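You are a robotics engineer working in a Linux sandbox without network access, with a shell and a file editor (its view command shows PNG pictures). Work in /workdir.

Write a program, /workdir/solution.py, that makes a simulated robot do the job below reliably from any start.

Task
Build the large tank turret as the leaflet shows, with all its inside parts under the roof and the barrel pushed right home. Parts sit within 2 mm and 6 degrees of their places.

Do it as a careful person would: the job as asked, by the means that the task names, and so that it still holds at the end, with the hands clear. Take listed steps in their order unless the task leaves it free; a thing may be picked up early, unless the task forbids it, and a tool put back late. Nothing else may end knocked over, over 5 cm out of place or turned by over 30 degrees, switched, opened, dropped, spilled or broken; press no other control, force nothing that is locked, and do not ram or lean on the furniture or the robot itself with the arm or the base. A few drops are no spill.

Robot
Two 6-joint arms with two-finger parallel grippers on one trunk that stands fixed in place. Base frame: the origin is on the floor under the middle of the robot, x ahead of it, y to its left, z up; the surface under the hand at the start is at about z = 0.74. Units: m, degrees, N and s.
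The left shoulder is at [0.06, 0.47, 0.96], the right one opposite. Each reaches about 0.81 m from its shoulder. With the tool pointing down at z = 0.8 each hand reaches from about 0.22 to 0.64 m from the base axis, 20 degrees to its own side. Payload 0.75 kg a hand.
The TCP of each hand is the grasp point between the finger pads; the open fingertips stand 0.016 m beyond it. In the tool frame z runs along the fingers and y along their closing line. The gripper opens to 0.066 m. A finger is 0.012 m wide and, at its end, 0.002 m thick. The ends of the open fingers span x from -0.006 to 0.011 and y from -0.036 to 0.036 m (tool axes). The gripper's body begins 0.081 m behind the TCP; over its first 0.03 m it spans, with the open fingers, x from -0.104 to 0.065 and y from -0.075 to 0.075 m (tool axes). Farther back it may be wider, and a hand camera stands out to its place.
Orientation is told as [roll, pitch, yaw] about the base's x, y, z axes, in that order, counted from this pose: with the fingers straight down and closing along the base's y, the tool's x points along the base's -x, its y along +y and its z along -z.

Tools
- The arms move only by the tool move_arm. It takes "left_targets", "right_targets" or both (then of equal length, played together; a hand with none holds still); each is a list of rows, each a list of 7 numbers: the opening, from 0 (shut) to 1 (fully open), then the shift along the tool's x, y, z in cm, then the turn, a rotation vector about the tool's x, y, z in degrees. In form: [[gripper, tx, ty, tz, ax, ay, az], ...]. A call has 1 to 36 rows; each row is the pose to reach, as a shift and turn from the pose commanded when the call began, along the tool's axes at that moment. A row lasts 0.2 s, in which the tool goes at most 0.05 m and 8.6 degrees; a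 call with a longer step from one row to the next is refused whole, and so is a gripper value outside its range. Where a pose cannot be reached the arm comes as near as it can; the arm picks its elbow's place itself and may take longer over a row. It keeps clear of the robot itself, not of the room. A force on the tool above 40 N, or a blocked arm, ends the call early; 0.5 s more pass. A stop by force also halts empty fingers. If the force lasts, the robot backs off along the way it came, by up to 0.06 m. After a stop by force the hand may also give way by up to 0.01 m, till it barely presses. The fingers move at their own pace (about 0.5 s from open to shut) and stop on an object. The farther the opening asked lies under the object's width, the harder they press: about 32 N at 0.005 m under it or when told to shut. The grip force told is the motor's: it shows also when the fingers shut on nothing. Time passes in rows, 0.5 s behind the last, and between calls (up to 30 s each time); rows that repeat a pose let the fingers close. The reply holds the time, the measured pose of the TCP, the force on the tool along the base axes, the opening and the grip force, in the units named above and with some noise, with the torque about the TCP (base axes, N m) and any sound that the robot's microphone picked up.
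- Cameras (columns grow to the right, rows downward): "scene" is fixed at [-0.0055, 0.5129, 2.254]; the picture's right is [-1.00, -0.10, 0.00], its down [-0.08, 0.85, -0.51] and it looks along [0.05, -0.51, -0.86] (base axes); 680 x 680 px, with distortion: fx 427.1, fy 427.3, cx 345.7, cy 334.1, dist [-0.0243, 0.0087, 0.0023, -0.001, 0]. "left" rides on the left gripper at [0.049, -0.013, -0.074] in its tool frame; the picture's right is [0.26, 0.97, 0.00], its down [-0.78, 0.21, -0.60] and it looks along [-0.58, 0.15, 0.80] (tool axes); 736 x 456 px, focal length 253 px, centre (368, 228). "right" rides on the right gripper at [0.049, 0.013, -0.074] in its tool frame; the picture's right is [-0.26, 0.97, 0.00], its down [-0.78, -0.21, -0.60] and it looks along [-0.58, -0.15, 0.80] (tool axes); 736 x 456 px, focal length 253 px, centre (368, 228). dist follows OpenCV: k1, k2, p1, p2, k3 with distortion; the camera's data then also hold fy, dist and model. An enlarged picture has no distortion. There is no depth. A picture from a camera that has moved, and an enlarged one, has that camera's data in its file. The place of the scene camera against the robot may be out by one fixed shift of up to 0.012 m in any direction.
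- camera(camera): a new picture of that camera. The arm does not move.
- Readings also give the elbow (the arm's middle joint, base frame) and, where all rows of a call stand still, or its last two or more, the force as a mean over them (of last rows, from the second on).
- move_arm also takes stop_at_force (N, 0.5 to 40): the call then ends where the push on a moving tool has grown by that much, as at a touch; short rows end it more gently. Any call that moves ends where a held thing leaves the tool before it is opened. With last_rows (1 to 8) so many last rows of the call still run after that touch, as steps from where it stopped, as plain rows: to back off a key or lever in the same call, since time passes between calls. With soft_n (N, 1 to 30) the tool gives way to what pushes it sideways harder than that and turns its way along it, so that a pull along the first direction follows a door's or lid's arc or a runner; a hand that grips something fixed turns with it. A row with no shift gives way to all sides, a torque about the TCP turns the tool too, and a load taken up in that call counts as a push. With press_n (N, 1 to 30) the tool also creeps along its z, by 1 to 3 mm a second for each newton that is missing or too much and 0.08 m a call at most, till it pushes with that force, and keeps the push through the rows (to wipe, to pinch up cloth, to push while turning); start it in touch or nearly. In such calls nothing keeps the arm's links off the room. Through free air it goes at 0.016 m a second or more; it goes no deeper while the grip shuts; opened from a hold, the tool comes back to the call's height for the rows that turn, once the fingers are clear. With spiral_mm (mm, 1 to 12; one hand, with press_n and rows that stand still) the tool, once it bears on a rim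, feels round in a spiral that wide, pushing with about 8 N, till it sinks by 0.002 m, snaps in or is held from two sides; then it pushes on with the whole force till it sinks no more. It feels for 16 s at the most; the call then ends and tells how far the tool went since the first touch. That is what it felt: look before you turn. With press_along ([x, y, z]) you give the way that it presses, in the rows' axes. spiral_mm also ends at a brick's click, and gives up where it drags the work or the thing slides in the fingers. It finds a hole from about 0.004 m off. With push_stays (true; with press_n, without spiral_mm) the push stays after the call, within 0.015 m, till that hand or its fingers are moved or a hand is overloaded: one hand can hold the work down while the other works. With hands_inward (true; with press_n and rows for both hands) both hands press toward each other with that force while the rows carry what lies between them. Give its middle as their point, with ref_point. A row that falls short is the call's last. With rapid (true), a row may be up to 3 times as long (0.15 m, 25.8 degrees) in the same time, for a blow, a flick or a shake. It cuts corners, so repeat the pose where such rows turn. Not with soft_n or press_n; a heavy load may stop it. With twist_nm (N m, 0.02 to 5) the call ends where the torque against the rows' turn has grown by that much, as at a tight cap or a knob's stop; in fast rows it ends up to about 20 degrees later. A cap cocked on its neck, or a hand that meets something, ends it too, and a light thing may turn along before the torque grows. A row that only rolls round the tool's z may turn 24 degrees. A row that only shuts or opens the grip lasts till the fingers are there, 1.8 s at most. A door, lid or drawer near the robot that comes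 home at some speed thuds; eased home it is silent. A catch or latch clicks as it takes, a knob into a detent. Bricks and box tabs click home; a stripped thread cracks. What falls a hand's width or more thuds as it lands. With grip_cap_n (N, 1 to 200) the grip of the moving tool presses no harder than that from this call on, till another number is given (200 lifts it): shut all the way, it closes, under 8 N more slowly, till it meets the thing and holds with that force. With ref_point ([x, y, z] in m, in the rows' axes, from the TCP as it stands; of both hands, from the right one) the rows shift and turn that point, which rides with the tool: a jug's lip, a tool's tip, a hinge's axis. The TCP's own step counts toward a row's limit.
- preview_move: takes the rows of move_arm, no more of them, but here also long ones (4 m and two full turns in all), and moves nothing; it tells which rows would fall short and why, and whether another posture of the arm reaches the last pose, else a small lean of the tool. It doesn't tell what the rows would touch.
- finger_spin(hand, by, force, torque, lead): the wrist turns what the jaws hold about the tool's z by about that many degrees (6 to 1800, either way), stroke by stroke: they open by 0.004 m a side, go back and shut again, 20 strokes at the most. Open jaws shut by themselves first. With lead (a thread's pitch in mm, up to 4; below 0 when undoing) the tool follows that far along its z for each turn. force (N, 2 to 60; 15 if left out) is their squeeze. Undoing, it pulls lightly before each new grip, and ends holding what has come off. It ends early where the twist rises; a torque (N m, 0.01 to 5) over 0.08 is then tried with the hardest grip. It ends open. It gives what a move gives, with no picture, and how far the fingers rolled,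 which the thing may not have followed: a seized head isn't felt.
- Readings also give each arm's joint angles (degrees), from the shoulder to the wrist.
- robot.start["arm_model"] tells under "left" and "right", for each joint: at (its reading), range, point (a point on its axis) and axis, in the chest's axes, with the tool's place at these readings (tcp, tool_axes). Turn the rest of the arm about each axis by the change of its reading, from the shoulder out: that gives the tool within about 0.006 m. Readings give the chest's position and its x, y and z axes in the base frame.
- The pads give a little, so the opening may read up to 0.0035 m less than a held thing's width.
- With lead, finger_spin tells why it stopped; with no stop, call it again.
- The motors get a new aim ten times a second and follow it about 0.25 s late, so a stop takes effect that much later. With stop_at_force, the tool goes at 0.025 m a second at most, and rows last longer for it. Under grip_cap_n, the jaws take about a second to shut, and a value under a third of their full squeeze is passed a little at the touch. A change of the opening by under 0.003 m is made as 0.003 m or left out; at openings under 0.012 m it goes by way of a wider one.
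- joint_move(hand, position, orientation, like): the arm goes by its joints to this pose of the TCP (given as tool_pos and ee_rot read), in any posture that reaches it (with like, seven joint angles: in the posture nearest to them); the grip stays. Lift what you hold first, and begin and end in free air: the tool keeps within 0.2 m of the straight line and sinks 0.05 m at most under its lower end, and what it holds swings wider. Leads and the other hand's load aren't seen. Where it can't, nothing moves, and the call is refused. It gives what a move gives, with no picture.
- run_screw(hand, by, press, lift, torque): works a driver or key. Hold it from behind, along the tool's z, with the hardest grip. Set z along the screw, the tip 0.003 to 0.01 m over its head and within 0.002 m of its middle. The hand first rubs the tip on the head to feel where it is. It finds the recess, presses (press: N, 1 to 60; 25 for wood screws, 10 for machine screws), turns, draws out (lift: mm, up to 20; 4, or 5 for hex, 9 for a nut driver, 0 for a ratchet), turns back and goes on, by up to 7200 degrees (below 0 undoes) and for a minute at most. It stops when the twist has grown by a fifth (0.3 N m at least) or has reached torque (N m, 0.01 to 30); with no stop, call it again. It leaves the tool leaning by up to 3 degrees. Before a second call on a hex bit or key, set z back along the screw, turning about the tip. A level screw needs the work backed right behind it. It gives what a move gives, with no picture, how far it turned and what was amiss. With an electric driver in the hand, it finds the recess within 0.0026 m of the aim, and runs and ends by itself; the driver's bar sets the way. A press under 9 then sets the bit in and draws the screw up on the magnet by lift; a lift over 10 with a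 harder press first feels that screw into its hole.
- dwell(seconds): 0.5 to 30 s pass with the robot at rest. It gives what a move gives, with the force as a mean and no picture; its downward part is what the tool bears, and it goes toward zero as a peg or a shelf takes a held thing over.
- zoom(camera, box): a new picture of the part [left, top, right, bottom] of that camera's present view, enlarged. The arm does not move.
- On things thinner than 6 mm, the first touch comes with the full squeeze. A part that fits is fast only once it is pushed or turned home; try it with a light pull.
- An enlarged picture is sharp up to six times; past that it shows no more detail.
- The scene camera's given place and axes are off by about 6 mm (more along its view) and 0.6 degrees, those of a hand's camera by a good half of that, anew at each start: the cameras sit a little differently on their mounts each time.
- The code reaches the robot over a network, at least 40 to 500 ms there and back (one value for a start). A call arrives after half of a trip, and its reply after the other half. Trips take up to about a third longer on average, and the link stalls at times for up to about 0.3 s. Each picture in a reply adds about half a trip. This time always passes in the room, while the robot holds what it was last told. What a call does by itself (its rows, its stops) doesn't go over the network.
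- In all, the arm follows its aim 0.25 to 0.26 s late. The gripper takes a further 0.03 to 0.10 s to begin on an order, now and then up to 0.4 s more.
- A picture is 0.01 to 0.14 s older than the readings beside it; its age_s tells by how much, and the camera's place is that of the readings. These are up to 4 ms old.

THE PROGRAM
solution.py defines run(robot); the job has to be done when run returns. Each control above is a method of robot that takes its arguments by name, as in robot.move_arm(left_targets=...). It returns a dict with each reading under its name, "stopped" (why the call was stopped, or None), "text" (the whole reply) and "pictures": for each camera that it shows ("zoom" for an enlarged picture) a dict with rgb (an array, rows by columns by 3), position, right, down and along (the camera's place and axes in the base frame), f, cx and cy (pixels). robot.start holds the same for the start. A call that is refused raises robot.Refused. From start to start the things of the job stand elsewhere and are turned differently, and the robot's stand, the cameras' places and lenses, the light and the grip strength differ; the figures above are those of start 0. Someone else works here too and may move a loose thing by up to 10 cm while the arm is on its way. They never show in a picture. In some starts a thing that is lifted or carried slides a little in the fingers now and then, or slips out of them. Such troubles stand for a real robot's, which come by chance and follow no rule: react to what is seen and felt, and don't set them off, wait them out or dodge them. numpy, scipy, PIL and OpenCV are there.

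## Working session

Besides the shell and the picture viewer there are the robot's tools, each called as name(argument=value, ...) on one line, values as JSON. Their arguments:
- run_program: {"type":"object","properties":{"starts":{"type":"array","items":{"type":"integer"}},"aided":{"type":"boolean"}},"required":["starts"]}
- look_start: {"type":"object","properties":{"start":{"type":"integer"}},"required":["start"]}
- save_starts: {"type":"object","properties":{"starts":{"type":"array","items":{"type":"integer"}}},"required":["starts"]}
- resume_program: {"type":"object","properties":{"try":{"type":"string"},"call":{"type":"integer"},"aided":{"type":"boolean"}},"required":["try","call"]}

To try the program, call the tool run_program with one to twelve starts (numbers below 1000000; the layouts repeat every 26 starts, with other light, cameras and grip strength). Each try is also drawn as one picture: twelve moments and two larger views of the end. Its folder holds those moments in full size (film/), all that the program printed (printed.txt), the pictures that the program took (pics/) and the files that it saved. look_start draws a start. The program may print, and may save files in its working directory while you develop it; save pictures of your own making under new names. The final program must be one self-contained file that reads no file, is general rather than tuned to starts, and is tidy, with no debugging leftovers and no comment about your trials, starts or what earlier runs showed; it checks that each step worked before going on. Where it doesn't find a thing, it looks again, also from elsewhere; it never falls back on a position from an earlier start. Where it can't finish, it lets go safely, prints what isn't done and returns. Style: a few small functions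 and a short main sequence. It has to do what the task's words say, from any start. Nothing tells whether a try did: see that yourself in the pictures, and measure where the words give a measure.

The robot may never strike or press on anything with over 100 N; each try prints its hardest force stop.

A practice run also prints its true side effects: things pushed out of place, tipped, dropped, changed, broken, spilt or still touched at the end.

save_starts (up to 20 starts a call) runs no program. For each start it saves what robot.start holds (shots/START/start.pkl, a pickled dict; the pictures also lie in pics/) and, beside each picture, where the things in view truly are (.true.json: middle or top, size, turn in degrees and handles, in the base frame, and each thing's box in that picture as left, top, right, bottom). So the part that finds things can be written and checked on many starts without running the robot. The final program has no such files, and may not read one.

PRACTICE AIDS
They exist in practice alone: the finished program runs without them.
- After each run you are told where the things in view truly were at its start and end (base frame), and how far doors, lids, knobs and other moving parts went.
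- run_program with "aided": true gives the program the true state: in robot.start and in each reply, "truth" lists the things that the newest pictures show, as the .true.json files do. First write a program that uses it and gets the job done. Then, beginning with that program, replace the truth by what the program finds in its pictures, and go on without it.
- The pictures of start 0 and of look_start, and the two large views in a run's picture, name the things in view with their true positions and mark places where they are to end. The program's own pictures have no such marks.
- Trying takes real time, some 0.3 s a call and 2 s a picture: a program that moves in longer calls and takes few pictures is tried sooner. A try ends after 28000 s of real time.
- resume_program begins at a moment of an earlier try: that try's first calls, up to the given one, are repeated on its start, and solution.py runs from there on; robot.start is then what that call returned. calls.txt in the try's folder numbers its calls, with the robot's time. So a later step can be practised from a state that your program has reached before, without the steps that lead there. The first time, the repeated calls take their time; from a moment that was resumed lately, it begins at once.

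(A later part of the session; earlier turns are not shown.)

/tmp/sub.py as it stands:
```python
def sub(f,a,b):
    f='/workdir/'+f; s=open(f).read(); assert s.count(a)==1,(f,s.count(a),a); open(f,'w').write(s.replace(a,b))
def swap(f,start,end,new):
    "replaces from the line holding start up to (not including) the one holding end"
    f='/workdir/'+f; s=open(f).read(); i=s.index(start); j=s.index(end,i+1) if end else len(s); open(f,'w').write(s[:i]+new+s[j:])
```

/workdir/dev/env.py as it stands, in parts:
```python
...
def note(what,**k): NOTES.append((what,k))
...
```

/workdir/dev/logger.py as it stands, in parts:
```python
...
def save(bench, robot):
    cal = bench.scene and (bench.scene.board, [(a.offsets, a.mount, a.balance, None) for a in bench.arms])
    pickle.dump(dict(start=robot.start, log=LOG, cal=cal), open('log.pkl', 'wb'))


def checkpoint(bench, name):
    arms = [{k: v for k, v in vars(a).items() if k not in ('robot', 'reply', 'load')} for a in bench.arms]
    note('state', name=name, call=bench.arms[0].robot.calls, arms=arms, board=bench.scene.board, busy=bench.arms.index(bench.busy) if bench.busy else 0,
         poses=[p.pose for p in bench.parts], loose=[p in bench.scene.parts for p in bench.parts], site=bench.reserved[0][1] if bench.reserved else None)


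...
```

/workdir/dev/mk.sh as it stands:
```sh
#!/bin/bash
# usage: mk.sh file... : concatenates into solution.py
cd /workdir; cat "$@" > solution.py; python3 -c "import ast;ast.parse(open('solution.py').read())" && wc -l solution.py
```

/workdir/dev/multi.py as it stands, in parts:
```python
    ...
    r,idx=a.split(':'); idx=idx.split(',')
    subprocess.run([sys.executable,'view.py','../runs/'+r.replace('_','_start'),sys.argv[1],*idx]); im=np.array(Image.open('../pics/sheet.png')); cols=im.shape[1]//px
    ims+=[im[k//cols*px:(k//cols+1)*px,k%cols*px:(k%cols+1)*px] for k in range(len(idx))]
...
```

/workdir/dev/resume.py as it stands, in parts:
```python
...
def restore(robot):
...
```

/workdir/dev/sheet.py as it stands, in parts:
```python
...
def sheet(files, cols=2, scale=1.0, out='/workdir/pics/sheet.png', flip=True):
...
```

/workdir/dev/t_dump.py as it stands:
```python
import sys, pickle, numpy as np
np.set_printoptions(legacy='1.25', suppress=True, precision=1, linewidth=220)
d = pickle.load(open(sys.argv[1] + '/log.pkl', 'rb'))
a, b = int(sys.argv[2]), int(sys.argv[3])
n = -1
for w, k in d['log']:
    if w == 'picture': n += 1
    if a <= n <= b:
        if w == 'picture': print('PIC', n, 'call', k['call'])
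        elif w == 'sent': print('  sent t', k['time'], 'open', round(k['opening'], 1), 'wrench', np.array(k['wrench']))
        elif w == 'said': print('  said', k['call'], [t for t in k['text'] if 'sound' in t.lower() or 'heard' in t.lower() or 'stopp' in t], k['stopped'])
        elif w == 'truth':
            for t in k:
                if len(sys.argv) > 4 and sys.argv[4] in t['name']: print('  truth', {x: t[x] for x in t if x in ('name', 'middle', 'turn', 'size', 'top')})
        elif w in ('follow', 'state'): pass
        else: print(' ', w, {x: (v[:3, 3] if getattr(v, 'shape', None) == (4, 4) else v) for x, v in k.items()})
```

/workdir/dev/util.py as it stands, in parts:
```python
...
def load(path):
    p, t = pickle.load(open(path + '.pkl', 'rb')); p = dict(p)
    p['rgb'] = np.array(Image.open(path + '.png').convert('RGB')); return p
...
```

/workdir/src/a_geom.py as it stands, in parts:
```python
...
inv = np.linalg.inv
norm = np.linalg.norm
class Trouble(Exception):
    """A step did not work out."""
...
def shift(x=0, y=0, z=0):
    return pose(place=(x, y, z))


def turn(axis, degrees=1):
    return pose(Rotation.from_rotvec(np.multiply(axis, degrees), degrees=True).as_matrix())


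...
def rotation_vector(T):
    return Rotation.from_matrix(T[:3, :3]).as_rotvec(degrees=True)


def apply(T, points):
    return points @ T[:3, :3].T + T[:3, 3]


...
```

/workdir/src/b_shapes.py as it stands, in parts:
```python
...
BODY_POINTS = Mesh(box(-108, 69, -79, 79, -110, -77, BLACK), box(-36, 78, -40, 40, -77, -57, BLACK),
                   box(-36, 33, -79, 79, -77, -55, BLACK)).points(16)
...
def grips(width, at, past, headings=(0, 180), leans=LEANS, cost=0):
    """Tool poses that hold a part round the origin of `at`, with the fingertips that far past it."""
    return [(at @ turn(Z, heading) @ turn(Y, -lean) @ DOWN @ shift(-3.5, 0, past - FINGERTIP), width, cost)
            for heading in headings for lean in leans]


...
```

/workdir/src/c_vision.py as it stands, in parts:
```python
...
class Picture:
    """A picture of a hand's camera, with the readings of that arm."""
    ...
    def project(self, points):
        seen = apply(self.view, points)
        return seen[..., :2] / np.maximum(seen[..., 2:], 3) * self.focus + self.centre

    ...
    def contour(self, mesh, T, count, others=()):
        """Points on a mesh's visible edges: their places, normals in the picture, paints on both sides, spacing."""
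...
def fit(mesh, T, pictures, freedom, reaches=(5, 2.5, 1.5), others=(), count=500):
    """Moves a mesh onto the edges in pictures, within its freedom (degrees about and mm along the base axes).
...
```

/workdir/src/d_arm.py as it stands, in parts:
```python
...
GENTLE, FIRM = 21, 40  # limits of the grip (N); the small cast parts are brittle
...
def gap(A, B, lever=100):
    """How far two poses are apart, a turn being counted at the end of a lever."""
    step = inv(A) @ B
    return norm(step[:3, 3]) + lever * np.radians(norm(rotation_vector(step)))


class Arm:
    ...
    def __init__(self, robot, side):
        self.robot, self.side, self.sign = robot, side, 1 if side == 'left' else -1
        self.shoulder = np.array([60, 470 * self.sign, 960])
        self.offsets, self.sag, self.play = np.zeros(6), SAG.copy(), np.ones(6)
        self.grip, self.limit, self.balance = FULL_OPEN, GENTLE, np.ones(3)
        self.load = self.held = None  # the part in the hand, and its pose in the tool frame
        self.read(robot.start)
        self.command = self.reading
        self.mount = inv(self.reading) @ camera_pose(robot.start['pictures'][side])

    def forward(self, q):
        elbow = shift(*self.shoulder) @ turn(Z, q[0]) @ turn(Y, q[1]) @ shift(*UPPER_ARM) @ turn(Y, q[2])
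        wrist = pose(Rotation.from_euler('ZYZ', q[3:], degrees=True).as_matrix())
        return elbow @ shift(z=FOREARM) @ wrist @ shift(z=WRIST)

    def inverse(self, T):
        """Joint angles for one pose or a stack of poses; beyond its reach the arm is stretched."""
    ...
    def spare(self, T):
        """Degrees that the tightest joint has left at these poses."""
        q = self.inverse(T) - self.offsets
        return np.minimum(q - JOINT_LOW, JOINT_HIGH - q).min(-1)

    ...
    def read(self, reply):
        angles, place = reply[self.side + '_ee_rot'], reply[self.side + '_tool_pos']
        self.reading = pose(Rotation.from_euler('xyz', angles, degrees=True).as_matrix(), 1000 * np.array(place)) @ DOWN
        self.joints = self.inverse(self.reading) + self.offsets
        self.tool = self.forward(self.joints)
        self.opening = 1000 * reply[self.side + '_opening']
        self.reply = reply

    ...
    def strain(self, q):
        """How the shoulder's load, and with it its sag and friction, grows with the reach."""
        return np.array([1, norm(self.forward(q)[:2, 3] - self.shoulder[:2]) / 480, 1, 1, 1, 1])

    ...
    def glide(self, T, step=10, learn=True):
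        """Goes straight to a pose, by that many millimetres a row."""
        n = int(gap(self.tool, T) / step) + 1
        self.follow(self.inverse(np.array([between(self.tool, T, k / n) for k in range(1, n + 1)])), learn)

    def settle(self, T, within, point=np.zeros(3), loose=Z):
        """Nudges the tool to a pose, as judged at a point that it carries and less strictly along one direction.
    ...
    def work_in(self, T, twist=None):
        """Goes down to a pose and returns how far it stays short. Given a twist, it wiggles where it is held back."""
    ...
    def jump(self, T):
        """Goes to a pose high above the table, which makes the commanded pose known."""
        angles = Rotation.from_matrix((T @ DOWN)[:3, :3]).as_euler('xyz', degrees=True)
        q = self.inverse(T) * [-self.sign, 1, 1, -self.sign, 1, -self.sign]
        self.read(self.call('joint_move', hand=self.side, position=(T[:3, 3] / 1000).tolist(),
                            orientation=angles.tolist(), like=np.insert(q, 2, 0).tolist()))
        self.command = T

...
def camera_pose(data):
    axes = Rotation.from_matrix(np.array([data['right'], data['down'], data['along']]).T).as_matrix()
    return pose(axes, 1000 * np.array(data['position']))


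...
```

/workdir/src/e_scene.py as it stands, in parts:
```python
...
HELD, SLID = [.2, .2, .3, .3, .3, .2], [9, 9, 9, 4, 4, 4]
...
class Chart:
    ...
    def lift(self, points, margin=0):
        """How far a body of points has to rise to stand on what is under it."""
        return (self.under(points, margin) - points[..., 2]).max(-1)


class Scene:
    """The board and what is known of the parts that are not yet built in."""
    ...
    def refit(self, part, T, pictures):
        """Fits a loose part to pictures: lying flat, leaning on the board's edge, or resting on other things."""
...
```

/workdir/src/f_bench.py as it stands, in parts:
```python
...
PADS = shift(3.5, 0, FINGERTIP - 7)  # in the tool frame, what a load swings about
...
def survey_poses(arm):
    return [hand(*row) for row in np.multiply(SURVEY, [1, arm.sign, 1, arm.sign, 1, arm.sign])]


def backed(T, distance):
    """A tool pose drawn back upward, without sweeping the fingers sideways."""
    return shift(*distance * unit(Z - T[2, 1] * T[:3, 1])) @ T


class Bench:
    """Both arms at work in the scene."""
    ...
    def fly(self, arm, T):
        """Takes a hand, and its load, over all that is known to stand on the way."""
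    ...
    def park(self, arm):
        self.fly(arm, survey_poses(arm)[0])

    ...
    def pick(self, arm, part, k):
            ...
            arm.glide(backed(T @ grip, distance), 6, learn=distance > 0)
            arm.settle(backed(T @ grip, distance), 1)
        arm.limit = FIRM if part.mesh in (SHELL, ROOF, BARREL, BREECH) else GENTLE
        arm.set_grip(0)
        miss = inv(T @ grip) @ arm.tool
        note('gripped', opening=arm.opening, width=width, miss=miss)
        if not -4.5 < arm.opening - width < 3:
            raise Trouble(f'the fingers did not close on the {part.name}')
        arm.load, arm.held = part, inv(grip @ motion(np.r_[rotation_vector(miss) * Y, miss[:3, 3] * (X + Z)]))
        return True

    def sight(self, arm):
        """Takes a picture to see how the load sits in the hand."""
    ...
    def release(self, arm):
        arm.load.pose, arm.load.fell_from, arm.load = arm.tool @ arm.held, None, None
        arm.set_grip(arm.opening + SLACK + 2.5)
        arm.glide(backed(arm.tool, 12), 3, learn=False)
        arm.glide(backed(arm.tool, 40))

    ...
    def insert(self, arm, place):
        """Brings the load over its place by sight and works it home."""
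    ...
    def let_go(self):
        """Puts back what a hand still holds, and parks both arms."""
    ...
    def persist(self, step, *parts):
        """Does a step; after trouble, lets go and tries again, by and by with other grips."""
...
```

View /workdir/runs/049_start226/film.png

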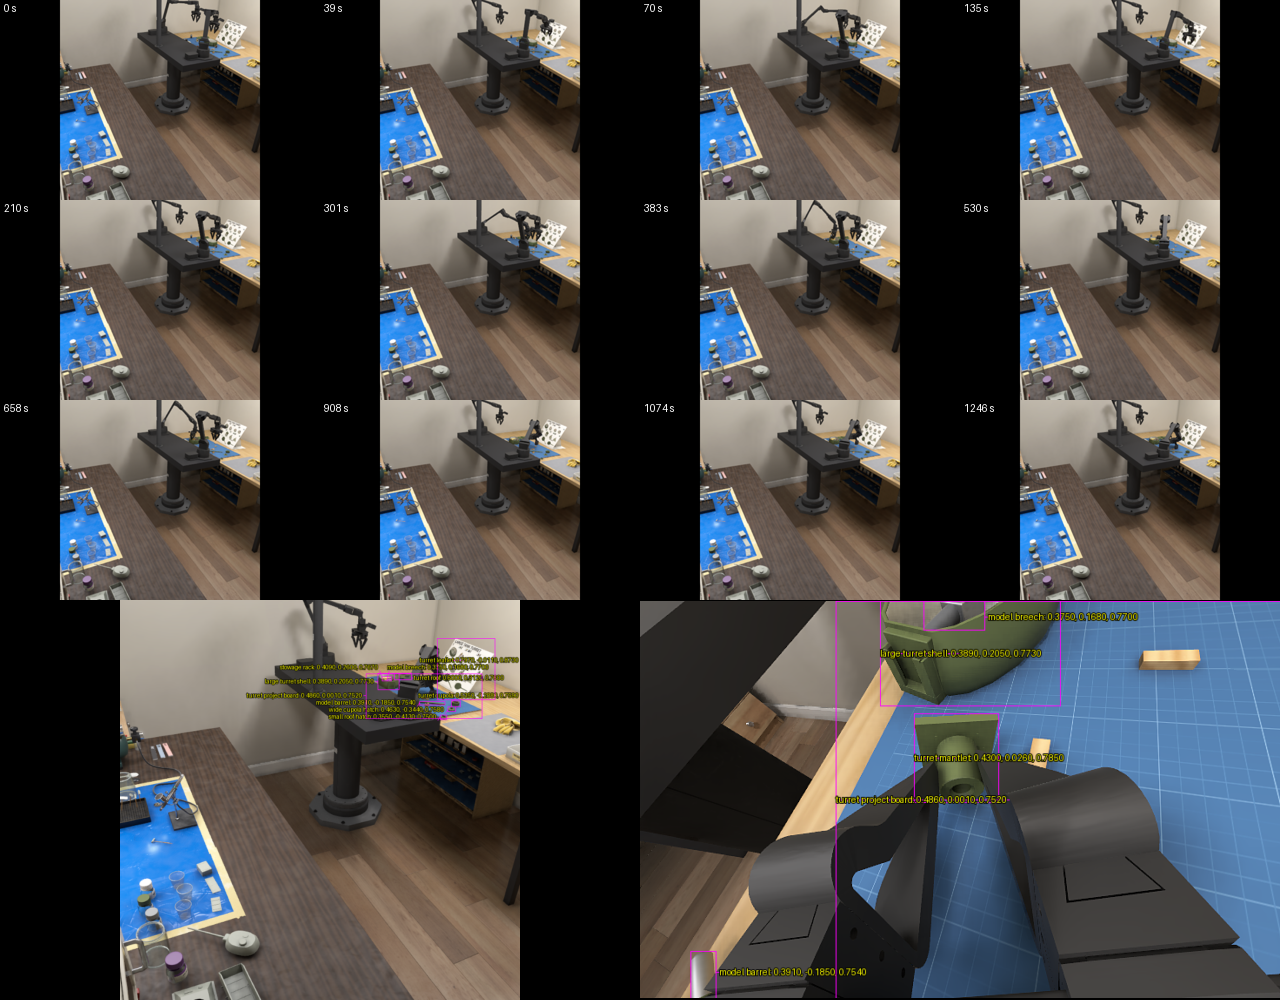

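```bash
cd /workdir; python3 - <<'E'
from PIL import Image
import numpy as np,json
r='runs/049_start226/pics/'
ims=[np.array(Image.open(r+n+'.png').convert('RGB')) for n in ('333_zoom','345_right','350_right')]
ims.append(np.array(Image.open('runs/049_start226/film/'+sorted(__import__('os').listdir('runs/049_start226/film'))[-1]).convert('RGB').resize((736,456))))
Image.fromarray(np.vstack([np.hstack(ims[:2]),np.hstack(ims[2:])])).save('pics/sheet.png')
for n in ('333_zoom','345_right','350_right'): print(open(r+n+'.json').read()[:600].replace('\n',''))
E
sed -n 286,310p runs/049_start226/calls.txt; cat dev/resume.py; cat dev/logger.py; cat dev/x_build.py
```

```text
{"position": [0.4379, 0.0207, 0.8959], "right": [0.9469, 0.2967, -0.1239], "down": [0.3126, -0.9397, 0.1391], "along": [-0.0752, -0.1703, -0.9825], "f": 651.7, "cx": 356.4, "cy": 332.3, "age_s": 0.107}
{"position": [0.4352, 0.0213, 0.8666], "right": [0.9487, 0.2939, -0.1173], "down": [0.3076, -0.9433, 0.1247], "along": [-0.074, -0.1543, -0.9853], "f": 253.0, "cx": 368.0, "cy": 228.0, "age_s": 0.113}
{"position": [0.3058, -0.0015, 0.8626], "right": [-0.0985, -0.9843, -0.1467], "down": [-0.8863, 0.1538, -0.437], "along": [0.4527, 0.087, -0.8874], "f": 253.0, "cx": 368.0, "cy": 228.0, "age_s": 0.119}
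286 719.7 s move_arm
287 719.9 s camera
288 726.7 s move_arm
289 728.6 s move_arm
290 735.7 s move_arm
291 735.9 s zoom
292 738.0 s move_arm
293 740.5 s move_arm
294 742.4 s move_arm
295 744.3 s move_arm
296 746.0 s move_arm
297 747.8 s move_arm
298 749.7 s move_arm
299 751.6 s move_arm
300 753.4 s move_arm
301 755.3 s move_arm
302 757.2 s move_arm
303 757.4 s camera
304 760.5 s move_arm
305 768.4 s move_arm
306 770.2 s move_arm
307 773.1 s move_arm
308 773.3 s camera
309 774.7 s move_arm
310 776.4 s move_arm
"resume.py run name xfile : builds a solution that restores the state saved before part `name` (seat2 for the second seat)"
import sys,pickle,base64,glob,os
run,name,x=sys.argv[1:4]
L=pickle.load(open(f'/workdir/runs/{run}/log.pkl','rb'))
S=[k for w,k in L['log'] if w=='state' and k['name']==name.rstrip('2')][-1 if name.endswith('2') else 0]
code=f'''

import base64
STATE = pickle.loads(base64.b64decode({base64.b64encode(pickle.dumps(S))!r}))
FIRST = pickle.loads(base64.b64decode({base64.b64encode(pickle.dumps({s:{k:v for k,v in d.items() if k!='rgb'} for s,d in L['start']['pictures'].items()}))!r}))


def restore(robot):
    robot.start = dict(robot.start, pictures={{s: dict(d, rgb=np.zeros((456, 736, 3), 'u1')) for s, d in FIRST.items()}})
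    spy = Spy(robot); spy.calls = STATE['call']; bench = Bench(spy)
    for a, v in zip(bench.arms, STATE['arms']):
        vars(a).update(v)
    bench.scene = Scene(STATE['board'], bench.parts); bench.busy = bench.arms[STATE['busy']]
    if STATE['site'] is not None: bench.reserved = [(SITE, STATE['site'])]
    for p, T, loose in zip(bench.parts, STATE['poses'], STATE['loose']):
        p.pose = T
        if not loose:
            rel = inv(bench.turret.pose) @ T
            bench.turret.mesh = bench.turret.mesh.joined(p.mesh, min(p.places, key=lambda P: gap(P, rel))); bench.scene.parts.remove(p)
    bench.last_seen = bench.turret.pose; bench.rounds = 1
    return bench
'''
open('/tmp/restore.py','w').write(code)
os.system(f'/workdir/dev/mk.sh src/*.py dev/logger.py /tmp/restore.py dev/{x}.py'); print('call',S['call'])


import pickle, time
np.set_printoptions(legacy='1.25', suppress=True, precision=1, linewidth=200)
LOG = []


def note(what, **k):
    LOG.append((what, copy.deepcopy(k)))


class Spy:
    "passes calls on, and keeps pictures, readings and truth"
    def __init__(s, robot): s.robot, s.start, s.Refused, s.calls = robot, robot.start, robot.Refused, 0
    def __getattr__(s, name):
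        def call(**k):
            r = getattr(s.robot, name)(**k); s.calls += 1
            if name in ('move_arm', 'joint_move'):
                extra = [l for l in r['text'].split('\n') if not l.startswith(('time_s', 'left_', 'right_', 'chest'))]
                if extra or r['stopped']: note('said', call=s.calls, text=extra, stopped=r['stopped'])
            if 'truth' in r and r.get('pictures'): LOG.append(('truth', r['truth']))
            return r
        return call


_init = Picture.__init__
def _logged(self, arm, data):
    _init(self, arm, data); self.index = sum(e[0] == 'picture' for e in LOG)
    d = dict(data); d['rgb'] = cv2.imencode('.png', data['rgb'])[1]
    LOG.append(('picture', dict(side=arm.side, data=d, reply={k: v for k, v in arm.reply.items() if k not in ('pictures', 'truth', 'arm_model')}, call=getattr(arm.robot, 'calls', 0))))
Picture.__init__ = _logged


def save(bench, robot):
    cal = bench.scene and (bench.scene.board, [(a.offsets, a.mount, a.balance, None) for a in bench.arms])
    pickle.dump(dict(start=robot.start, log=LOG, cal=cal), open('log.pkl', 'wb'))


def checkpoint(bench, name):
    arms = [{k: v for k, v in vars(a).items() if k not in ('robot', 'reply', 'load')} for a in bench.arms]
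    note('state', name=name, call=bench.arms[0].robot.calls, arms=arms, board=bench.scene.board, busy=bench.arms.index(bench.busy) if bench.busy else 0,
         poses=[p.pose for p in bench.parts], loose=[p in bench.scene.parts for p in bench.parts], site=bench.reserved[0][1] if bench.reserved else None)


_follow = Arm.follow
def _logged_follow(self, path, learn=True):
    before, sag, play = self.joints, self.sag.copy(), self.play.copy()
    _follow(self, path, learn)
    note('follow', side=self.side, before=before, aim=np.array(path[-1]), after=self.joints, sag=sag, play=play, n=len(path), learn=learn)
Arm.follow = _logged_follow


_send = Arm.send
def _logged_send(self, rows):
    _send(self, rows)
    note('sent', side=self.side, command=self.inverse(self.command) + self.offsets, joints=self.joints, sag=self.sag * self.strain(self.joints), opening=self.opening,
         wrench=self.reply[self.side + '_wrist_force'] + self.reply[self.side + '_ft_torque'], time=self.reply['time_s'])
Arm.send = _logged_send


def run(robot):
    bench = restore(robot) if 'restore' in globals() else Bench(Spy(robot))
    try:
        if not bench.scene:
            bench.persist(bench.begin)
            checkpoint(bench, 'shell')
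        if not bench.reserved:
            bench.persist(bench.set_up_shell)
        for part in bench.scene.parts[1:]:
            note('part', part=part.name, call=bench.arms[0].robot.calls); checkpoint(bench, part.name)
            bench.persist(bench.build_in, part)
        bench.let_go()
    except Trouble as trouble:
        print(trouble)
        bench.let_go()
    finally:
        save(bench, robot)
    print([p.name for p in bench.scene.parts[1:]], round(time.process_time()))
```

View /workdir/pics/sheet.png

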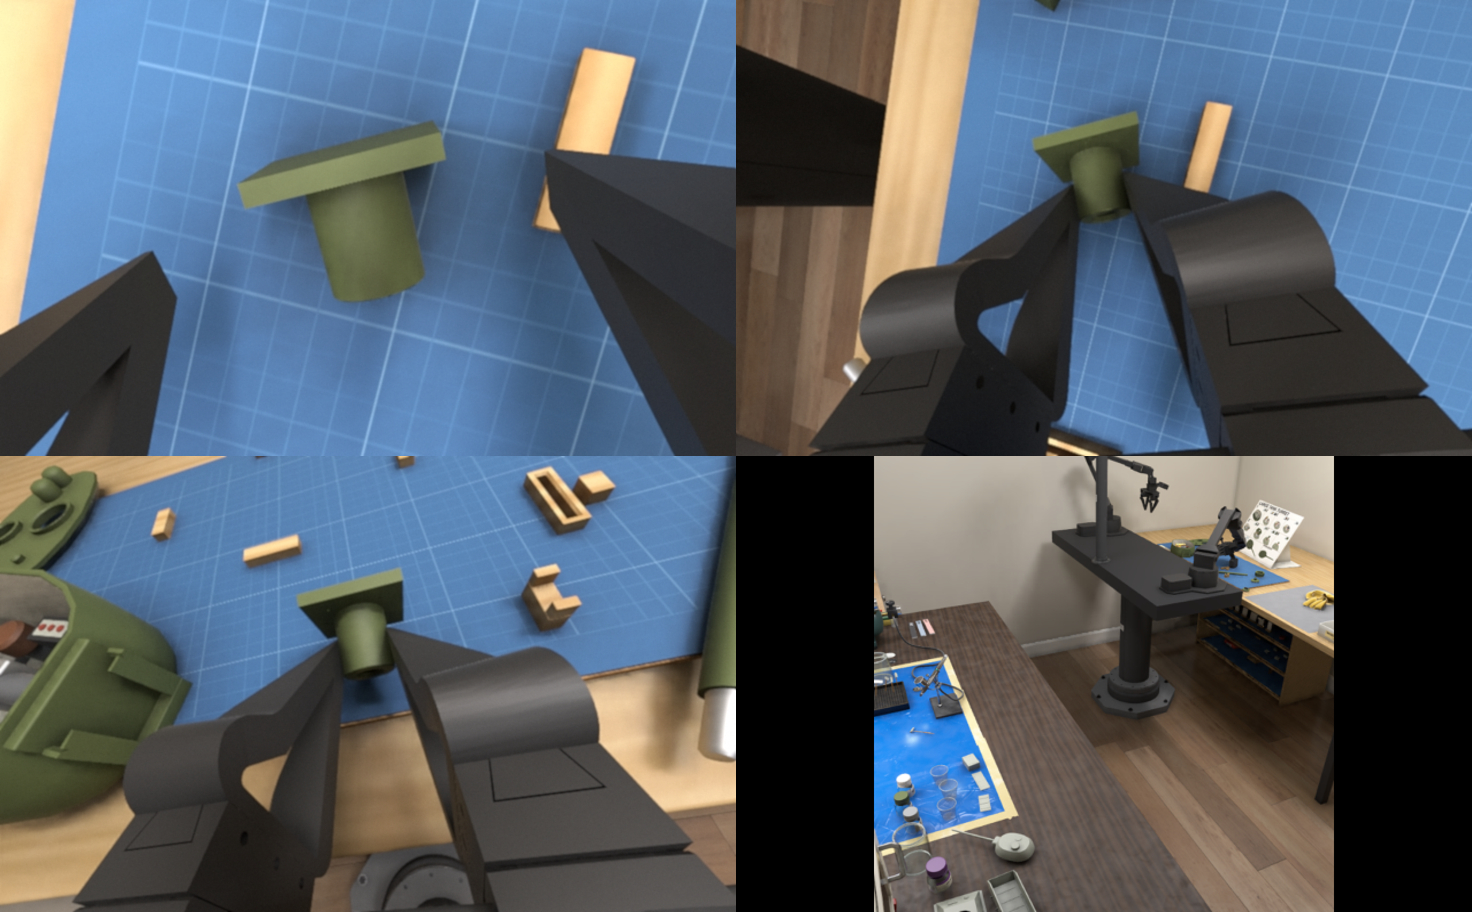

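```bash
cd /workdir; cat > /tmp/e.py <<'E'
import sys; sys.path.insert(0,'/tmp')
from sub import sub
sub('src/d_arm.py', """        self.load = self.held = None  # the part in the hand, and its pose in the tool frame
""", """        self.load = self.held = self.taken = None  # the part in the hand; its pose in the tool frame, now and at first
""")
sub('src/f_bench.py', """miss[:3, 3] * (X + Z)]))
""", """miss[:3, 3] * (X + Z)]))
        arm.taken = arm.held
""")
E
python3 /tmp/e.py; grep -n "def put_down" -A 22 src/f_bench.py; grep -n "def let_go" -A 20 src/f_bench.py
```

```text
232:    def put_down(self, arm, T, wary=True):
233-        """Sets the load down. If wary, it looks at the load first, and keeps it when something lies underneath."""
234-        load, held = arm.load, arm.held
235-        self.fly(arm, shift(z=12) @ T @ inv(held))
236-        if wary:
237-            self.sight(arm)
238-        arm.glide(shift(z=4) @ T @ inv(arm.held), 4)
239-        arm.settle(shift(z=4) @ T @ inv(arm.held), 1)
240-        if arm.work_in(T @ inv(arm.held)) > 8 and wary:
241-            arm.held = held
242-            for part in self.scene.known()[1:]:
243-                if part is not load and norm((part.pose - T)[:2, 3]) < 120 + part.mesh.radius + load.mesh.radius:
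244-                    part.pose = None
245-            raise Trouble(f'something lies where the {load.name} was to go')
246-        self.release(arm)
247-
248-    def fetch(self, part, goals, fitters):
249-        """Moves a part by stopovers till a hand holds it in a grip that suits a goal; returns that arm and goal."""
250-        for _ in range(10):
251-            move = plan(self.scene, self.arms, part, goals, fitters, self.reserved)
252-            if not move:
253-                part.pose, part.leeway = None, part.leeway + 1
254-                raise Trouble(f'there seems to be no way to take the {part.name}')
413:    def let_go(self):
414-        """Puts back what a hand still holds, and parks both arms."""
415-        for arm in self.arms:
416-            if arm.load:
417-                arm.set_grip(0)
418-                if arm.opening < 2:
419-                    arm.load.pose, arm.load.fell_from, arm.load = None, arm.tool @ arm.held, None
420-                elif self.in_bore(arm):
421-                    self.release(arm)
422-            if arm.grip == 0 and not arm.load:
423-                arm.set_grip(arm.opening + SLACK)
424-            self.park(arm)
425-            arm.jump(survey_poses(arm)[0])
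426-            if arm.load:
427-                self.put_down(arm, arm.load.pose, wary=False)
428-                self.park(arm)
429-        self.busy = None
430-
431-    def find_lost(self):
432-        """Searches again for the parts whose place is not known."""
433-        if self.scene.lost():
```

```bash
cd /workdir; cat > /tmp/e.py <<'E'
import sys; sys.path.insert(0,'/tmp')
from sub import sub
sub('src/f_bench.py', '''    def put_down(self, arm, T, wary=True):
''', '''    def setting(self, arm, T):
        """The tool's pose for setting the load down.

        The hand follows a load that has swung in the fingers as far as it safely can; the rest swings back."""
        chart, swung = self.scene.chart(arm.load), rotation_vector(arm.held @ inv(arm.taken))[1]
        for back in np.linspace(0, swung, 9):
            tool = T @ inv(arm.held) @ PADS @ turn(Y, back) @ inv(PADS)
            if arm.spare(tool) > 3 and chart.lift(apply(tool, BODY_POINTS)) < 0:
                break
        return tool

    def put_down(self, arm, T, wary=True):
''')
sub('src/f_bench.py', '''        self.fly(arm, shift(z=12) @ T @ inv(held))
        if wary:
            self.sight(arm)
        arm.glide(shift(z=4) @ T @ inv(arm.held), 4)
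        arm.settle(shift(z=4) @ T @ inv(arm.held), 1)
        if arm.work_in(T @ inv(arm.held)) > 8 and wary:
''', '''        self.fly(arm, shift(z=12) @ self.setting(arm, T))
        if wary:
            self.sight(arm)
        tool = self.setting(arm, T)
        arm.glide(shift(z=4) @ tool, 4)
        arm.settle(shift(z=4) @ tool, 1)
        if arm.work_in(tool) > 8 and wary:
''')
sub('src/f_bench.py', '''            raise Trouble(f'something lies where the {load.name} was to go')
        self.release(arm)
''', '''            raise Trouble(f'something lies where the {load.name} was to go')
        arm.held = inv(tool) @ T
        self.release(arm)

    def put_back(self, arm):
        """Returns the load to where it was taken. A hand that is stopped close above that place lets go there."""
        try:
            self.put_down(arm, arm.load.pose, wary=False)
        except Trouble:
            if arm.load and gap(arm.tool @ arm.held, arm.load.pose, 0) < 40:
                self.release(arm)
            raise
''')
sub('src/f_bench.py', '''                self.put_down(arm, arm.load.pose, wary=False)
                self.park(arm)
''', '''                self.put_back(arm)
                self.park(arm)
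''')
E
python3 /tmp/e.py
cat > dev/x_swing.py <<'E'


_setting = Bench.setting
def _loud(self, arm, T):
    tool = _setting(self, arm, T)
    swung, back = rotation_vector(arm.held @ inv(arm.taken))[1], rotation_vector(arm.held @ inv(T) @ tool)[1]
    if abs(swung) > 4: print(arm.load.name, arm.side, 'swung', round(swung), 'back', round(back), 'lean', round(np.degrees(np.arccos(-tool[2, 2]))), 'spare', round(arm.spare(tool)))
    return tool
Bench.setting = _loud

_put, STAGE = Bench.put_down, []
def _fake(self, arm, T, wary=True):
    if STAGE == ['armed'] and wary:
        STAGE[:] = ['low']; return _put(self, arm, shift(z=-13) @ T, wary)
    if STAGE == ['low'] and not wary:
        STAGE[:] = ['done']; self.fly(arm, shift(z=8) @ self.setting(arm, T)); raise Trouble('made-up stop')
    return _put(self, arm, T, wary)
Bench.put_down = _fake


def run(robot):
    bench = Bench(Spy(robot)); last = 'mantlet'
    if robot.start['truth'] and any('breech' in str(t) and '0.461' in str(t) for t in [robot.start['truth']]) is False:
        STAGE.append('armed'); last = 'rack'
    print('stage', STAGE)
    try:
        bench.persist(bench.begin); checkpoint(bench, 'shell')
        bench.persist(bench.set_up_shell)
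        for part in bench.scene.parts[1:]:
            note('part', part=part.name, call=bench.arms[0].robot.calls); checkpoint(bench, part.name)
            bench.persist(bench.build_in, part)
            if part.name == last: break
        bench.let_go()
    finally:
        save(bench, robot)
    print([p.name for p in bench.scene.parts[1:]], STAGE)
E
python3 - <<'E'
import pickle
L=pickle.load(open('/workdir/runs/046_start123/log.pkl','rb')); print(str(L['start']['truth'])[:900])
E
```

```text
[{'name': 'model breech', 'centre': [0.525, 0.317, 0.766], 'size': [0.072, 0.024, 0.037], 'yaw': -164.0, 'tilt': 0, 'foot_top_z': [0.748, 0.785]}, {'name': 'model radio', 'centre': [0.399, 0.359, 0.761], 'size': [0.03, 0.016, 0.027], 'yaw': 140.0, 'tilt': 0, 'foot_top_z': [0.748, 0.775]}, {'name': 'stowage rack', 'centre': [0.37, 0.222, 0.759], 'size': [0.026, 0.056, 0.03], 'yaw': 4.0, 'tilt': 24, 'foot_top_z': [0.74, 0.778]}, {'name': 'round turret seat', 'centre': [0.466, 0.27, 0.761], 'size': [0.022, 0.022, 0.026], 'yaw': -5.0, 'tilt': 0, 'foot_top_z': [0.748, 0.774]}, {'name': 'round turret seat', 'centre': [0.44, 0.091, 0.761], 'size': [0.022, 0.022, 0.026], 'yaw': -65.0, 'tilt': 0, 'foot_top_z': [0.748, 0.774]}, {'name': 'turret roof', 'centre': [0.662, 0.453, 0.758], 'size': [0.175, 0.123, 0.024], 'yaw': -25.0, 'tilt': 5, 'foot_top_z': [0.738, 0.778]}, {'name': 'turret cupola', 'c
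```

```bash
cd /workdir; cat runs/049_start226/pics/000_left.json | head -c 120; echo; cat runs/047_start200/pics/000_left.json | head -c 120; echo
python3 - <<'E'
import json
p=json.load(open('/workdir/runs/047_start200/pics/000_left.json'))['position']
s=open('/workdir/dev/x_swing.py').read()
s=s.replace("    print('stage', STAGE)\n", f"    weak = norm(np.subtract(robot.start['pictures']['left']['position'], {p})) < 3e-4\n    print('stage', STAGE, 'weak', weak)\n")
s=s.replace("            bench.persist(bench.build_in, part)\n","            if weak and part.name == 'mantlet': globals()['GENTLE'] = 9\n            bench.persist(bench.build_in, part)\n")
open('/workdir/dev/x_swing.py','w').write(s)
E
dev/mk.sh src/*.py dev/logger.py dev/x_swing.py
```

```text
{"position": [0.2823, 0.1145, 1.1213], "right": [-0.2522, 0.9675, 0.0186], "down": [0.7831, 0.1928, 0.5913], "along": [0
{"position": [0.2242, 0.0912, 1.151], "right": [-0.2522, 0.9675, 0.0189], "down": [0.7836, 0.1927, 0.5906], "along": [0.
1716 solution.py
```

run_program(starts=[226,200,123], aided=true)

```text
start 226: the program ran to its end; ended at 936 s after 380 calls; force stops 0; side effects: none; picture: runs/050_start226/film.png
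truly, at the start (base frame, m): model breech middle [0.461, 0.392, 0.766], turned -120.0 degrees; model radio middle [0.324, 0.294, 0.758], turned -42.0 degrees; stowage rack middle [0.447, 0.219, 0.763], turned 155.0 degrees; round turret seat middle [0.322, 0.014, 0.753], turned 116.0 degrees; round turret seat middle [0.523, -0.089, 0.761], turned 13.0 degrees; turret roof middle [0.599, 0.311, 0.76], turned 172.0 degrees; turret cupola middle [0.534, -0.29, 0.759], turned -17.0 degrees; wide cupola hatch middle [0.462, -0.345, 0.758], turned -127.0 degrees; small roof hatch middle [0.355, -0.414, 0.75], turned -63.0 degrees; turret mantlet middle [0.423, 0.024, 0.763], turned -64.0 degrees; model barrel middle [0.39, -0.186, 0.754], turned -38.0 degrees; turret project board middle [0.485, 0.0, 0.752], turned -90.0 degrees; large turret shell middle [0.54, 0.049, 0.773], turned -90.0 degrees
truly, at the end (base frame, m): model breech middle [0.371, 0.157, 0.77], turned -110.0 degrees; model radio middle [0.41, 0.16, 0.765], turned 70.0 degrees; stowage rack middle [0.404, 0.249, 0.767], turned -110.0 degrees; turret roof middle [0.599, 0.311, 0.76], turned 172.0 degrees; turret cupola middle [0.534, -0.29, 0.759], turned -17.0 degrees; wide cupola hatch middle [0.462, -0.345, 0.758], turned -126.0 degrees; small roof hatch middle [0.355, -0.414, 0.75], turned -64.0 degrees; turret mantlet middle [0.349, 0.094, 0.775], turned -110.0 degrees; model barrel middle [0.39, -0.186, 0.754], turned -38.0 degrees; large turret shell middle [0.384, 0.194, 0.773], turned -110.0 degrees
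stage [] weak False
['roof', 'small hatch', 'cupola', 'wide hatch', 'barrel'] []

start 200: the program ran to its end; ended at 791 s after 355 calls; force stops 0; side effects: none; picture: runs/050_start200/film.png
truly, at the start (base frame, m): model breech middle [0.461, 0.392, 0.766], turned -120.0 degrees; model radio middle [0.324, 0.294, 0.758], turned -42.0 degrees; stowage rack middle [0.447, 0.219, 0.763], turned 155.0 degrees; round turret seat middle [0.322, 0.014, 0.753], turned 116.0 degrees; round turret seat middle [0.523, -0.089, 0.761], turned 13.0 degrees; turret roof middle [0.599, 0.311, 0.76], turned 172.0 degrees; turret cupola middle [0.534, -0.29, 0.759], turned -17.0 degrees; wide cupola hatch middle [0.462, -0.345, 0.758], turned -127.0 degrees; small roof hatch middle [0.355, -0.414, 0.75], turned -63.0 degrees; turret mantlet middle [0.423, 0.024, 0.763], turned -64.0 degrees; model barrel middle [0.39, -0.186, 0.754], turned -38.0 degrees; turret project board middle [0.485, 0.0, 0.752], turned -90.0 degrees; large turret shell middle [0.54, 0.049, 0.773], turned -90.0 degrees
truly, at the end (base frame, m): model breech middle [0.372, 0.168, 0.77], turned -111.0 degrees; model radio middle [0.412, 0.17, 0.765], turned 70.0 degrees; stowage rack middle [0.407, 0.26, 0.767], turned -111.0 degrees; turret roof middle [0.599, 0.311, 0.76], turned 172.0 degrees; turret cupola middle [0.534, -0.29, 0.759], turned -17.0 degrees; wide cupola hatch middle [0.462, -0.345, 0.758], turned -126.0 degrees; small roof hatch middle [0.355, -0.414, 0.75], turned -64.0 degrees; turret mantlet middle [0.349, 0.106, 0.775], turned -111.0 degrees; model barrel middle [0.39, -0.186, 0.754], turned -38.0 degrees; large turret shell middle [0.386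, 0.205, 0.773], turned -111.0 degrees
stage [] weak True
['roof', 'small hatch', 'cupola', 'wide hatch', 'barrel'] []

start 123: the program ran to its end; ended at 595 s after 255 calls; force stops 0; side effects: none; picture: runs/050_start123/film.png
truly, at the start (base frame, m): model breech middle [0.525, 0.317, 0.766], turned -164.0 degrees; model radio middle [0.399, 0.359, 0.761], turned 140.0 degrees; stowage rack middle [0.37, 0.222, 0.759], turned 4.0 degrees; round turret seat middle [0.466, 0.27, 0.761], turned -5.0 degrees; round turret seat middle [0.44, 0.091, 0.761], turned -65.0 degrees; turret roof middle [0.662, 0.453, 0.758], turned -25.0 degrees; turret cupola middle [0.526, -0.31, 0.756], turned 98.0 degrees; wide cupola hatch middle [0.474, -0.23, 0.758], turned -44.0 degrees; small roof hatch middle [0.547, -0.118, 0.757], turned -56.0 degrees; turret mantlet middle [0.587, -0.036, 0.763], turned -28.0 degrees; model barrel middle [0.347, -0.021, 0.746], turned -103.0 degrees; turret project board middle [0.535, 0.1, 0.752], turned -90.0 degrees; large turret shell middle [0.59, 0.149, 0.773], turned -90.0 degrees
truly, at the end (base frame, m): model breech middle [0.496, 0.34, 0.766], turned 157.0 degrees; model radio middle [0.399, 0.359, 0.761], turned 140.0 degrees; stowage rack middle [0.473, 0.267, 0.767], turned -120.0 degrees; round turret seat middle [0.506, 0.47, 0.761], turned -18.0 degrees; round turret seat middle [0.44, 0.091, 0.761], turned -65.0 degrees; turret roof middle [0.662, 0.453, 0.758], turned -25.0 degrees; turret cupola middle [0.526, -0.31, 0.756], turned 98.0 degrees; wide cupola hatch middle [0.474, -0.23, 0.758], turned -44.0 degrees; small roof hatch middle [0.547, -0.118, 0.757], turned -56.0 degrees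; turret mantlet middle [0.587, -0.036, 0.763], turned -28.0 degrees; model barrel middle [0.347, -0.021, 0.746], turned -103.0 degrees; large turret shell middle [0.444, 0.215, 0.773], turned -120.0 degrees
stage ['armed'] weak False
something lies where the rack was to go
made-up stop
['radio', 'seat', 'seat', 'breech', 'mantlet', 'roof', 'small hatch', 'cupola', 'wide hatch', 'barrel'] ['done']
```

```bash
cd /workdir/dev; cat > t_226.py <<'E'
import sys,pickle,json,types,numpy as np,cv2
from PIL import Image
src=''.join(open('../src/'+f).read() for f in sorted(__import__('os').listdir('../src')) if f.endswith('.py'))
exec(src); note=lambda *a,**k:None
np.set_printoptions(suppress=True,precision=1,linewidth=200)
L=pickle.load(open('../runs/050_start226/log.pkl','rb'))
robot=types.SimpleNamespace(start=L['start'])
bench=Bench(robot); board,cal=L['cal']; bench.scene=Scene(board,bench.parts)
arm=bench.arms[1]; nominal=arm.mount.copy(); arm.offsets,arm.mount,arm.balance,_=cal[1]
def pic(n,opening):
    d=json.load(open(f'../runs/049_start226/pics/{n}.json')); d['rgb']=np.array(Image.open(f'../runs/049_start226/pics/{n}.png').convert('RGB'))
    arm.reading=camera_pose(d)@inv(nominal); arm.joints=arm.inverse(arm.reading)+arm.offsets; arm.tool=arm.forward(arm.joints); arm.opening=opening
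    return Picture(arm,d)
part=[p for p in bench.parts if p.name=='mantlet'][0]
S=[k for w,k in L['log'] if w=='state' and k['name']=='mantlet'][0]
planned=S['poses'][bench.parts.index(part)]
p=pic('333_zoom',66); T,s=bench.scene.refit(part,planned,[p]); print('refit',s,gap(T,planned,20),'tool z',p.tool[:3,2]*100)
k=np.argmin([gap(backed(T@g,48),p.tool) for g in part.grips]); print('grip',k,gap(backed(T@part.grips[k],48),p.tool),part.widths[k])
held=taken=inv(part.grips[k]); arm.load=part; arm.held=arm.taken=held; part.pose=T; ims=[]
for n in ('345_right','350_right'):
    p=pic(n,21); print(n,'lean',np.degrees(np.arccos(-p.tool[2,2])))
    for sw in range(-48,49,16):
        P,sc=fit(part.mesh,p.tool@PADS@turn(Y,sw)@inv(PADS)@taken,[p],SLID,(7,4,2,1)); H=inv(p.tool)@P
        print('  ',sw,round(sc,2),rotation_vector(H@inv(taken)),apply(inv(taken),PADS[:3,3])-apply(inv(H),PADS[:3,3]))
    arm.look=lambda *a:p; bench.sight(arm); print(' sight ->',rotation_vector(arm.held@inv(taken)))
    im=p.rgb.copy()
    for H,c in ((taken,(255,0,0)),(arm.held,(255,255,0))):
        pts=p.contour(part.mesh,p.tool@H,500)[0]
        for u,v in p.project(pts): cv2.circle(im,(int(u),int(v)),0,c,-1)
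    ims.append(cv2.resize(im[80:260,250:470],None,fx=3,fy=3))
    old=T@inv(arm.held); new=bench.setting(arm,T); ch=bench.scene.chart(part)
    for name,t in (('old',old),('new',new)): print('  ',name,'lean',np.degrees(np.arccos(-t[2,2])).round(),'spare',arm.spare(t).round(1),'body',ch.lift(apply(t,BODY_POINTS)).round(1))
Image.fromarray(np.hstack(ims)).save('../pics/sheet.png')
E
python3 t_226.py; python3 t_dump.py 050_start226 55 66 2>&1 | tail -30 | cut -c1-200
```

```text
refit 0.6112692483473736 2.8934979226396345 tool z [-22.9  47.5 -85. ]
grip 3 5.229590197990537 22
345_right lean 32.453040329443375
   -48 0.65 [  2.  -29.6   1. ] [-4.5 -0.4 -6.8]
   -32 0.65 [  2.1 -29.5   1. ] [-4.5 -0.4 -6.7]
   -16 0.65 [  2.  -29.3   1.1] [-4.4 -0.4 -6.7]
   0 0.23 [-4.5 10.3 -1.4] [-4.2 -0.7 -8.7]
   16 0.18 [ 3.5 21.4 -8.8] [ 3.6  1.4 -8.9]
   32 0.47 [-12.1  46.9  -7.9] [ 6.9 -2.  -5.2]
   48 0.46 [-11.5  47.   -7.7] [ 6.2 -1.8 -4.5]
 sight -> [  2.  -29.3   1.1]
   old lean 61.0 spare -0.1 body 53.1
   new lean 40.0 spare 6.1 body -0.0
350_right lean 60.54118696824724
   -48 0.4 [  1.1 -29.2   1.2] [-5.  -0.8 -8. ]
   -32 0.4 [  1.1 -28.9   1.1] [-5.  -0.8 -7.9]
   -16 0.4 [  1.  -28.7   1. ] [-4.8 -0.8 -7.7]
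   0 0.41 [-5.2  8.9 -0.7] [-3.5 -1.  -9.7]
   16 0.24 [-7.3 18.3 -2.6] [-0.5 -1.4 -5.4]
   32 0.28 [-10.5  40.2  -5.8] [ 4.8 -2.1 -4.1]
   48 0.28 [-9.5 43.7 -5.5] [ 2.6 -1.6 -0.8]
 sight -> [  2.  -29.3   1.1]
   old lean 61.0 spare -0.1 body 53.0
   new lean 39.0 spare 6.1 body -0.1
Traceback (most recent call last):
  File "/workdir/dev/t_dump.py", line 3, in <module>
    d = pickle.load(open(sys.argv[1] + '/log.pkl', 'rb'))
                    ~~~~^^^^^^^^^^^^^^^^^^^^^^^^^^^^^^^^
FileNotFoundError: [Errno 2] No such file or directory: '050_start226/log.pkl'
```

View /workdir/pics/sheet.png

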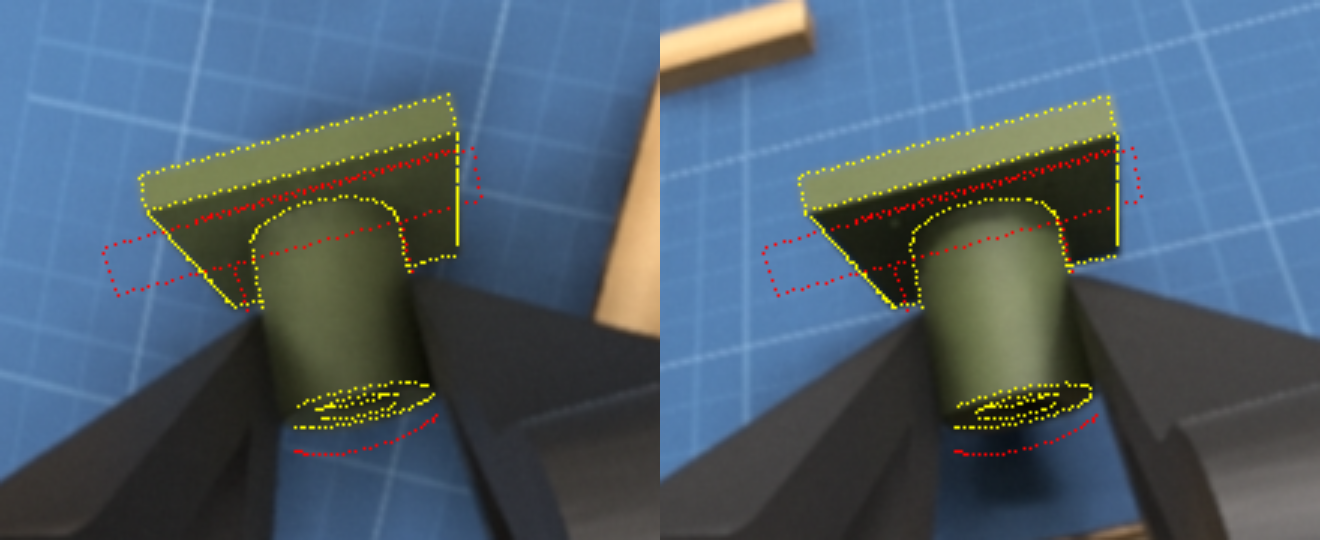

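```bash
cd /workdir; python3 - <<'E'
s=open('/workdir/dev/x_swing.py').read()
s=s[:s.index('_put, STAGE')]+'''
def run(robot):
    reply = robot.start
    bench = restore(robot)
    part = [p for p in bench.parts if p.name == 'mantlet'][0]
    bench.turret.pose = bench.last_seen = shift(5, 11) @ bench.turret.pose
    for a in bench.arms:
        a.read(reply); a.command = a.forward(a.joints - a.offsets + a.sag * a.strain(a.joints)); a.taken = None
    arm = bench.busy = bench.arms[1]
    arm.load, arm.grip, arm.limit = part, 0, GENTLE
    arm.held = arm.taken = inv(part.grips[3])
    try:
        bench.sight(arm)
        for a in bench.arms:
            bench.park(a); a.jump(survey_poses(a)[0])
        try:
            bench.put_down(arm, part.pose); print('put down')
        except Trouble as t:
            print('first', t); bench.persist(bench.let_go)
        bench.persist(bench.build_in, part)
        bench.let_go()
    finally:
        save(bench, robot)
    print([p.name for p in bench.scene.parts[1:]])
'''
open('/workdir/dev/x_swing2.py','w').write(s)
E
python3 dev/resume.py 050_start226 mantlet x_swing2
```

```text
1733 solution.py
call 317
```

resume_program(try="049_start226", call=303, aided=true)

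```text
start 226: the program ran to its end; ended at 1078 s after 147 calls; force stops 0; side effects: none; picture: runs/051_start226/film.png
truly, at the start (base frame, m): model breech middle [0.461, 0.392, 0.766], turned -120.0 degrees; model radio middle [0.324, 0.294, 0.758], turned -42.0 degrees; stowage rack middle [0.447, 0.219, 0.763], turned 155.0 degrees; round turret seat middle [0.322, 0.014, 0.753], turned 116.0 degrees; round turret seat middle [0.523, -0.089, 0.761], turned 13.0 degrees; turret roof middle [0.599, 0.311, 0.76], turned 172.0 degrees; turret cupola middle [0.534, -0.29, 0.759], turned -17.0 degrees; wide cupola hatch middle [0.462, -0.345, 0.758], turned -127.0 degrees; small roof hatch middle [0.355, -0.414, 0.75], turned -63.0 degrees; turret mantlet middle [0.423, 0.024, 0.763], turned -64.0 degrees; model barrel middle [0.39, -0.186, 0.754], turned -38.0 degrees; turret project board middle [0.485, 0.0, 0.752], turned -90.0 degrees; large turret shell middle [0.54, 0.049, 0.773], turned -90.0 degrees
truly, at the end (base frame, m): model breech middle [0.374, 0.166, 0.77], turned -109.0 degrees; model radio middle [0.414, 0.17, 0.765], turned 71.0 degrees; stowage rack middle [0.407, 0.259, 0.767], turned -109.0 degrees; round turret seat middle [0.365, 0.231, 0.765], turned -89.0 degrees; round turret seat middle [0.422, 0.211, 0.765], turned 66.0 degrees; turret roof middle [0.599, 0.311, 0.76], turned 172.0 degrees; turret cupola middle [0.534, -0.29, 0.759], turned -17.0 degrees; wide cupola hatch middle [0.462, -0.345, 0.758], turned -126.0 degrees; small roof hatch middle [0.355, -0.414, 0.75], turned -64.0 degrees; turret mantlet middle [0.353, 0.104, 0.775], turned -109.0 degrees; model barrel middle [0.39, -0.186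, 0.754], turned -38.0 degrees; large turret shell middle [0.387, 0.203, 0.773], turned -109.0 degrees
mantlet right swung -29 back -22 lean 40 spare 6
mantlet right swung -29 back -22 lean 40 spare 6
put down
the right arm was stopped: stopped in row 7 (right hand): the held thing left the tool; the commanded pose is now the measured one
['roof', 'small hatch', 'cupola', 'wide hatch', 'barrel']
```

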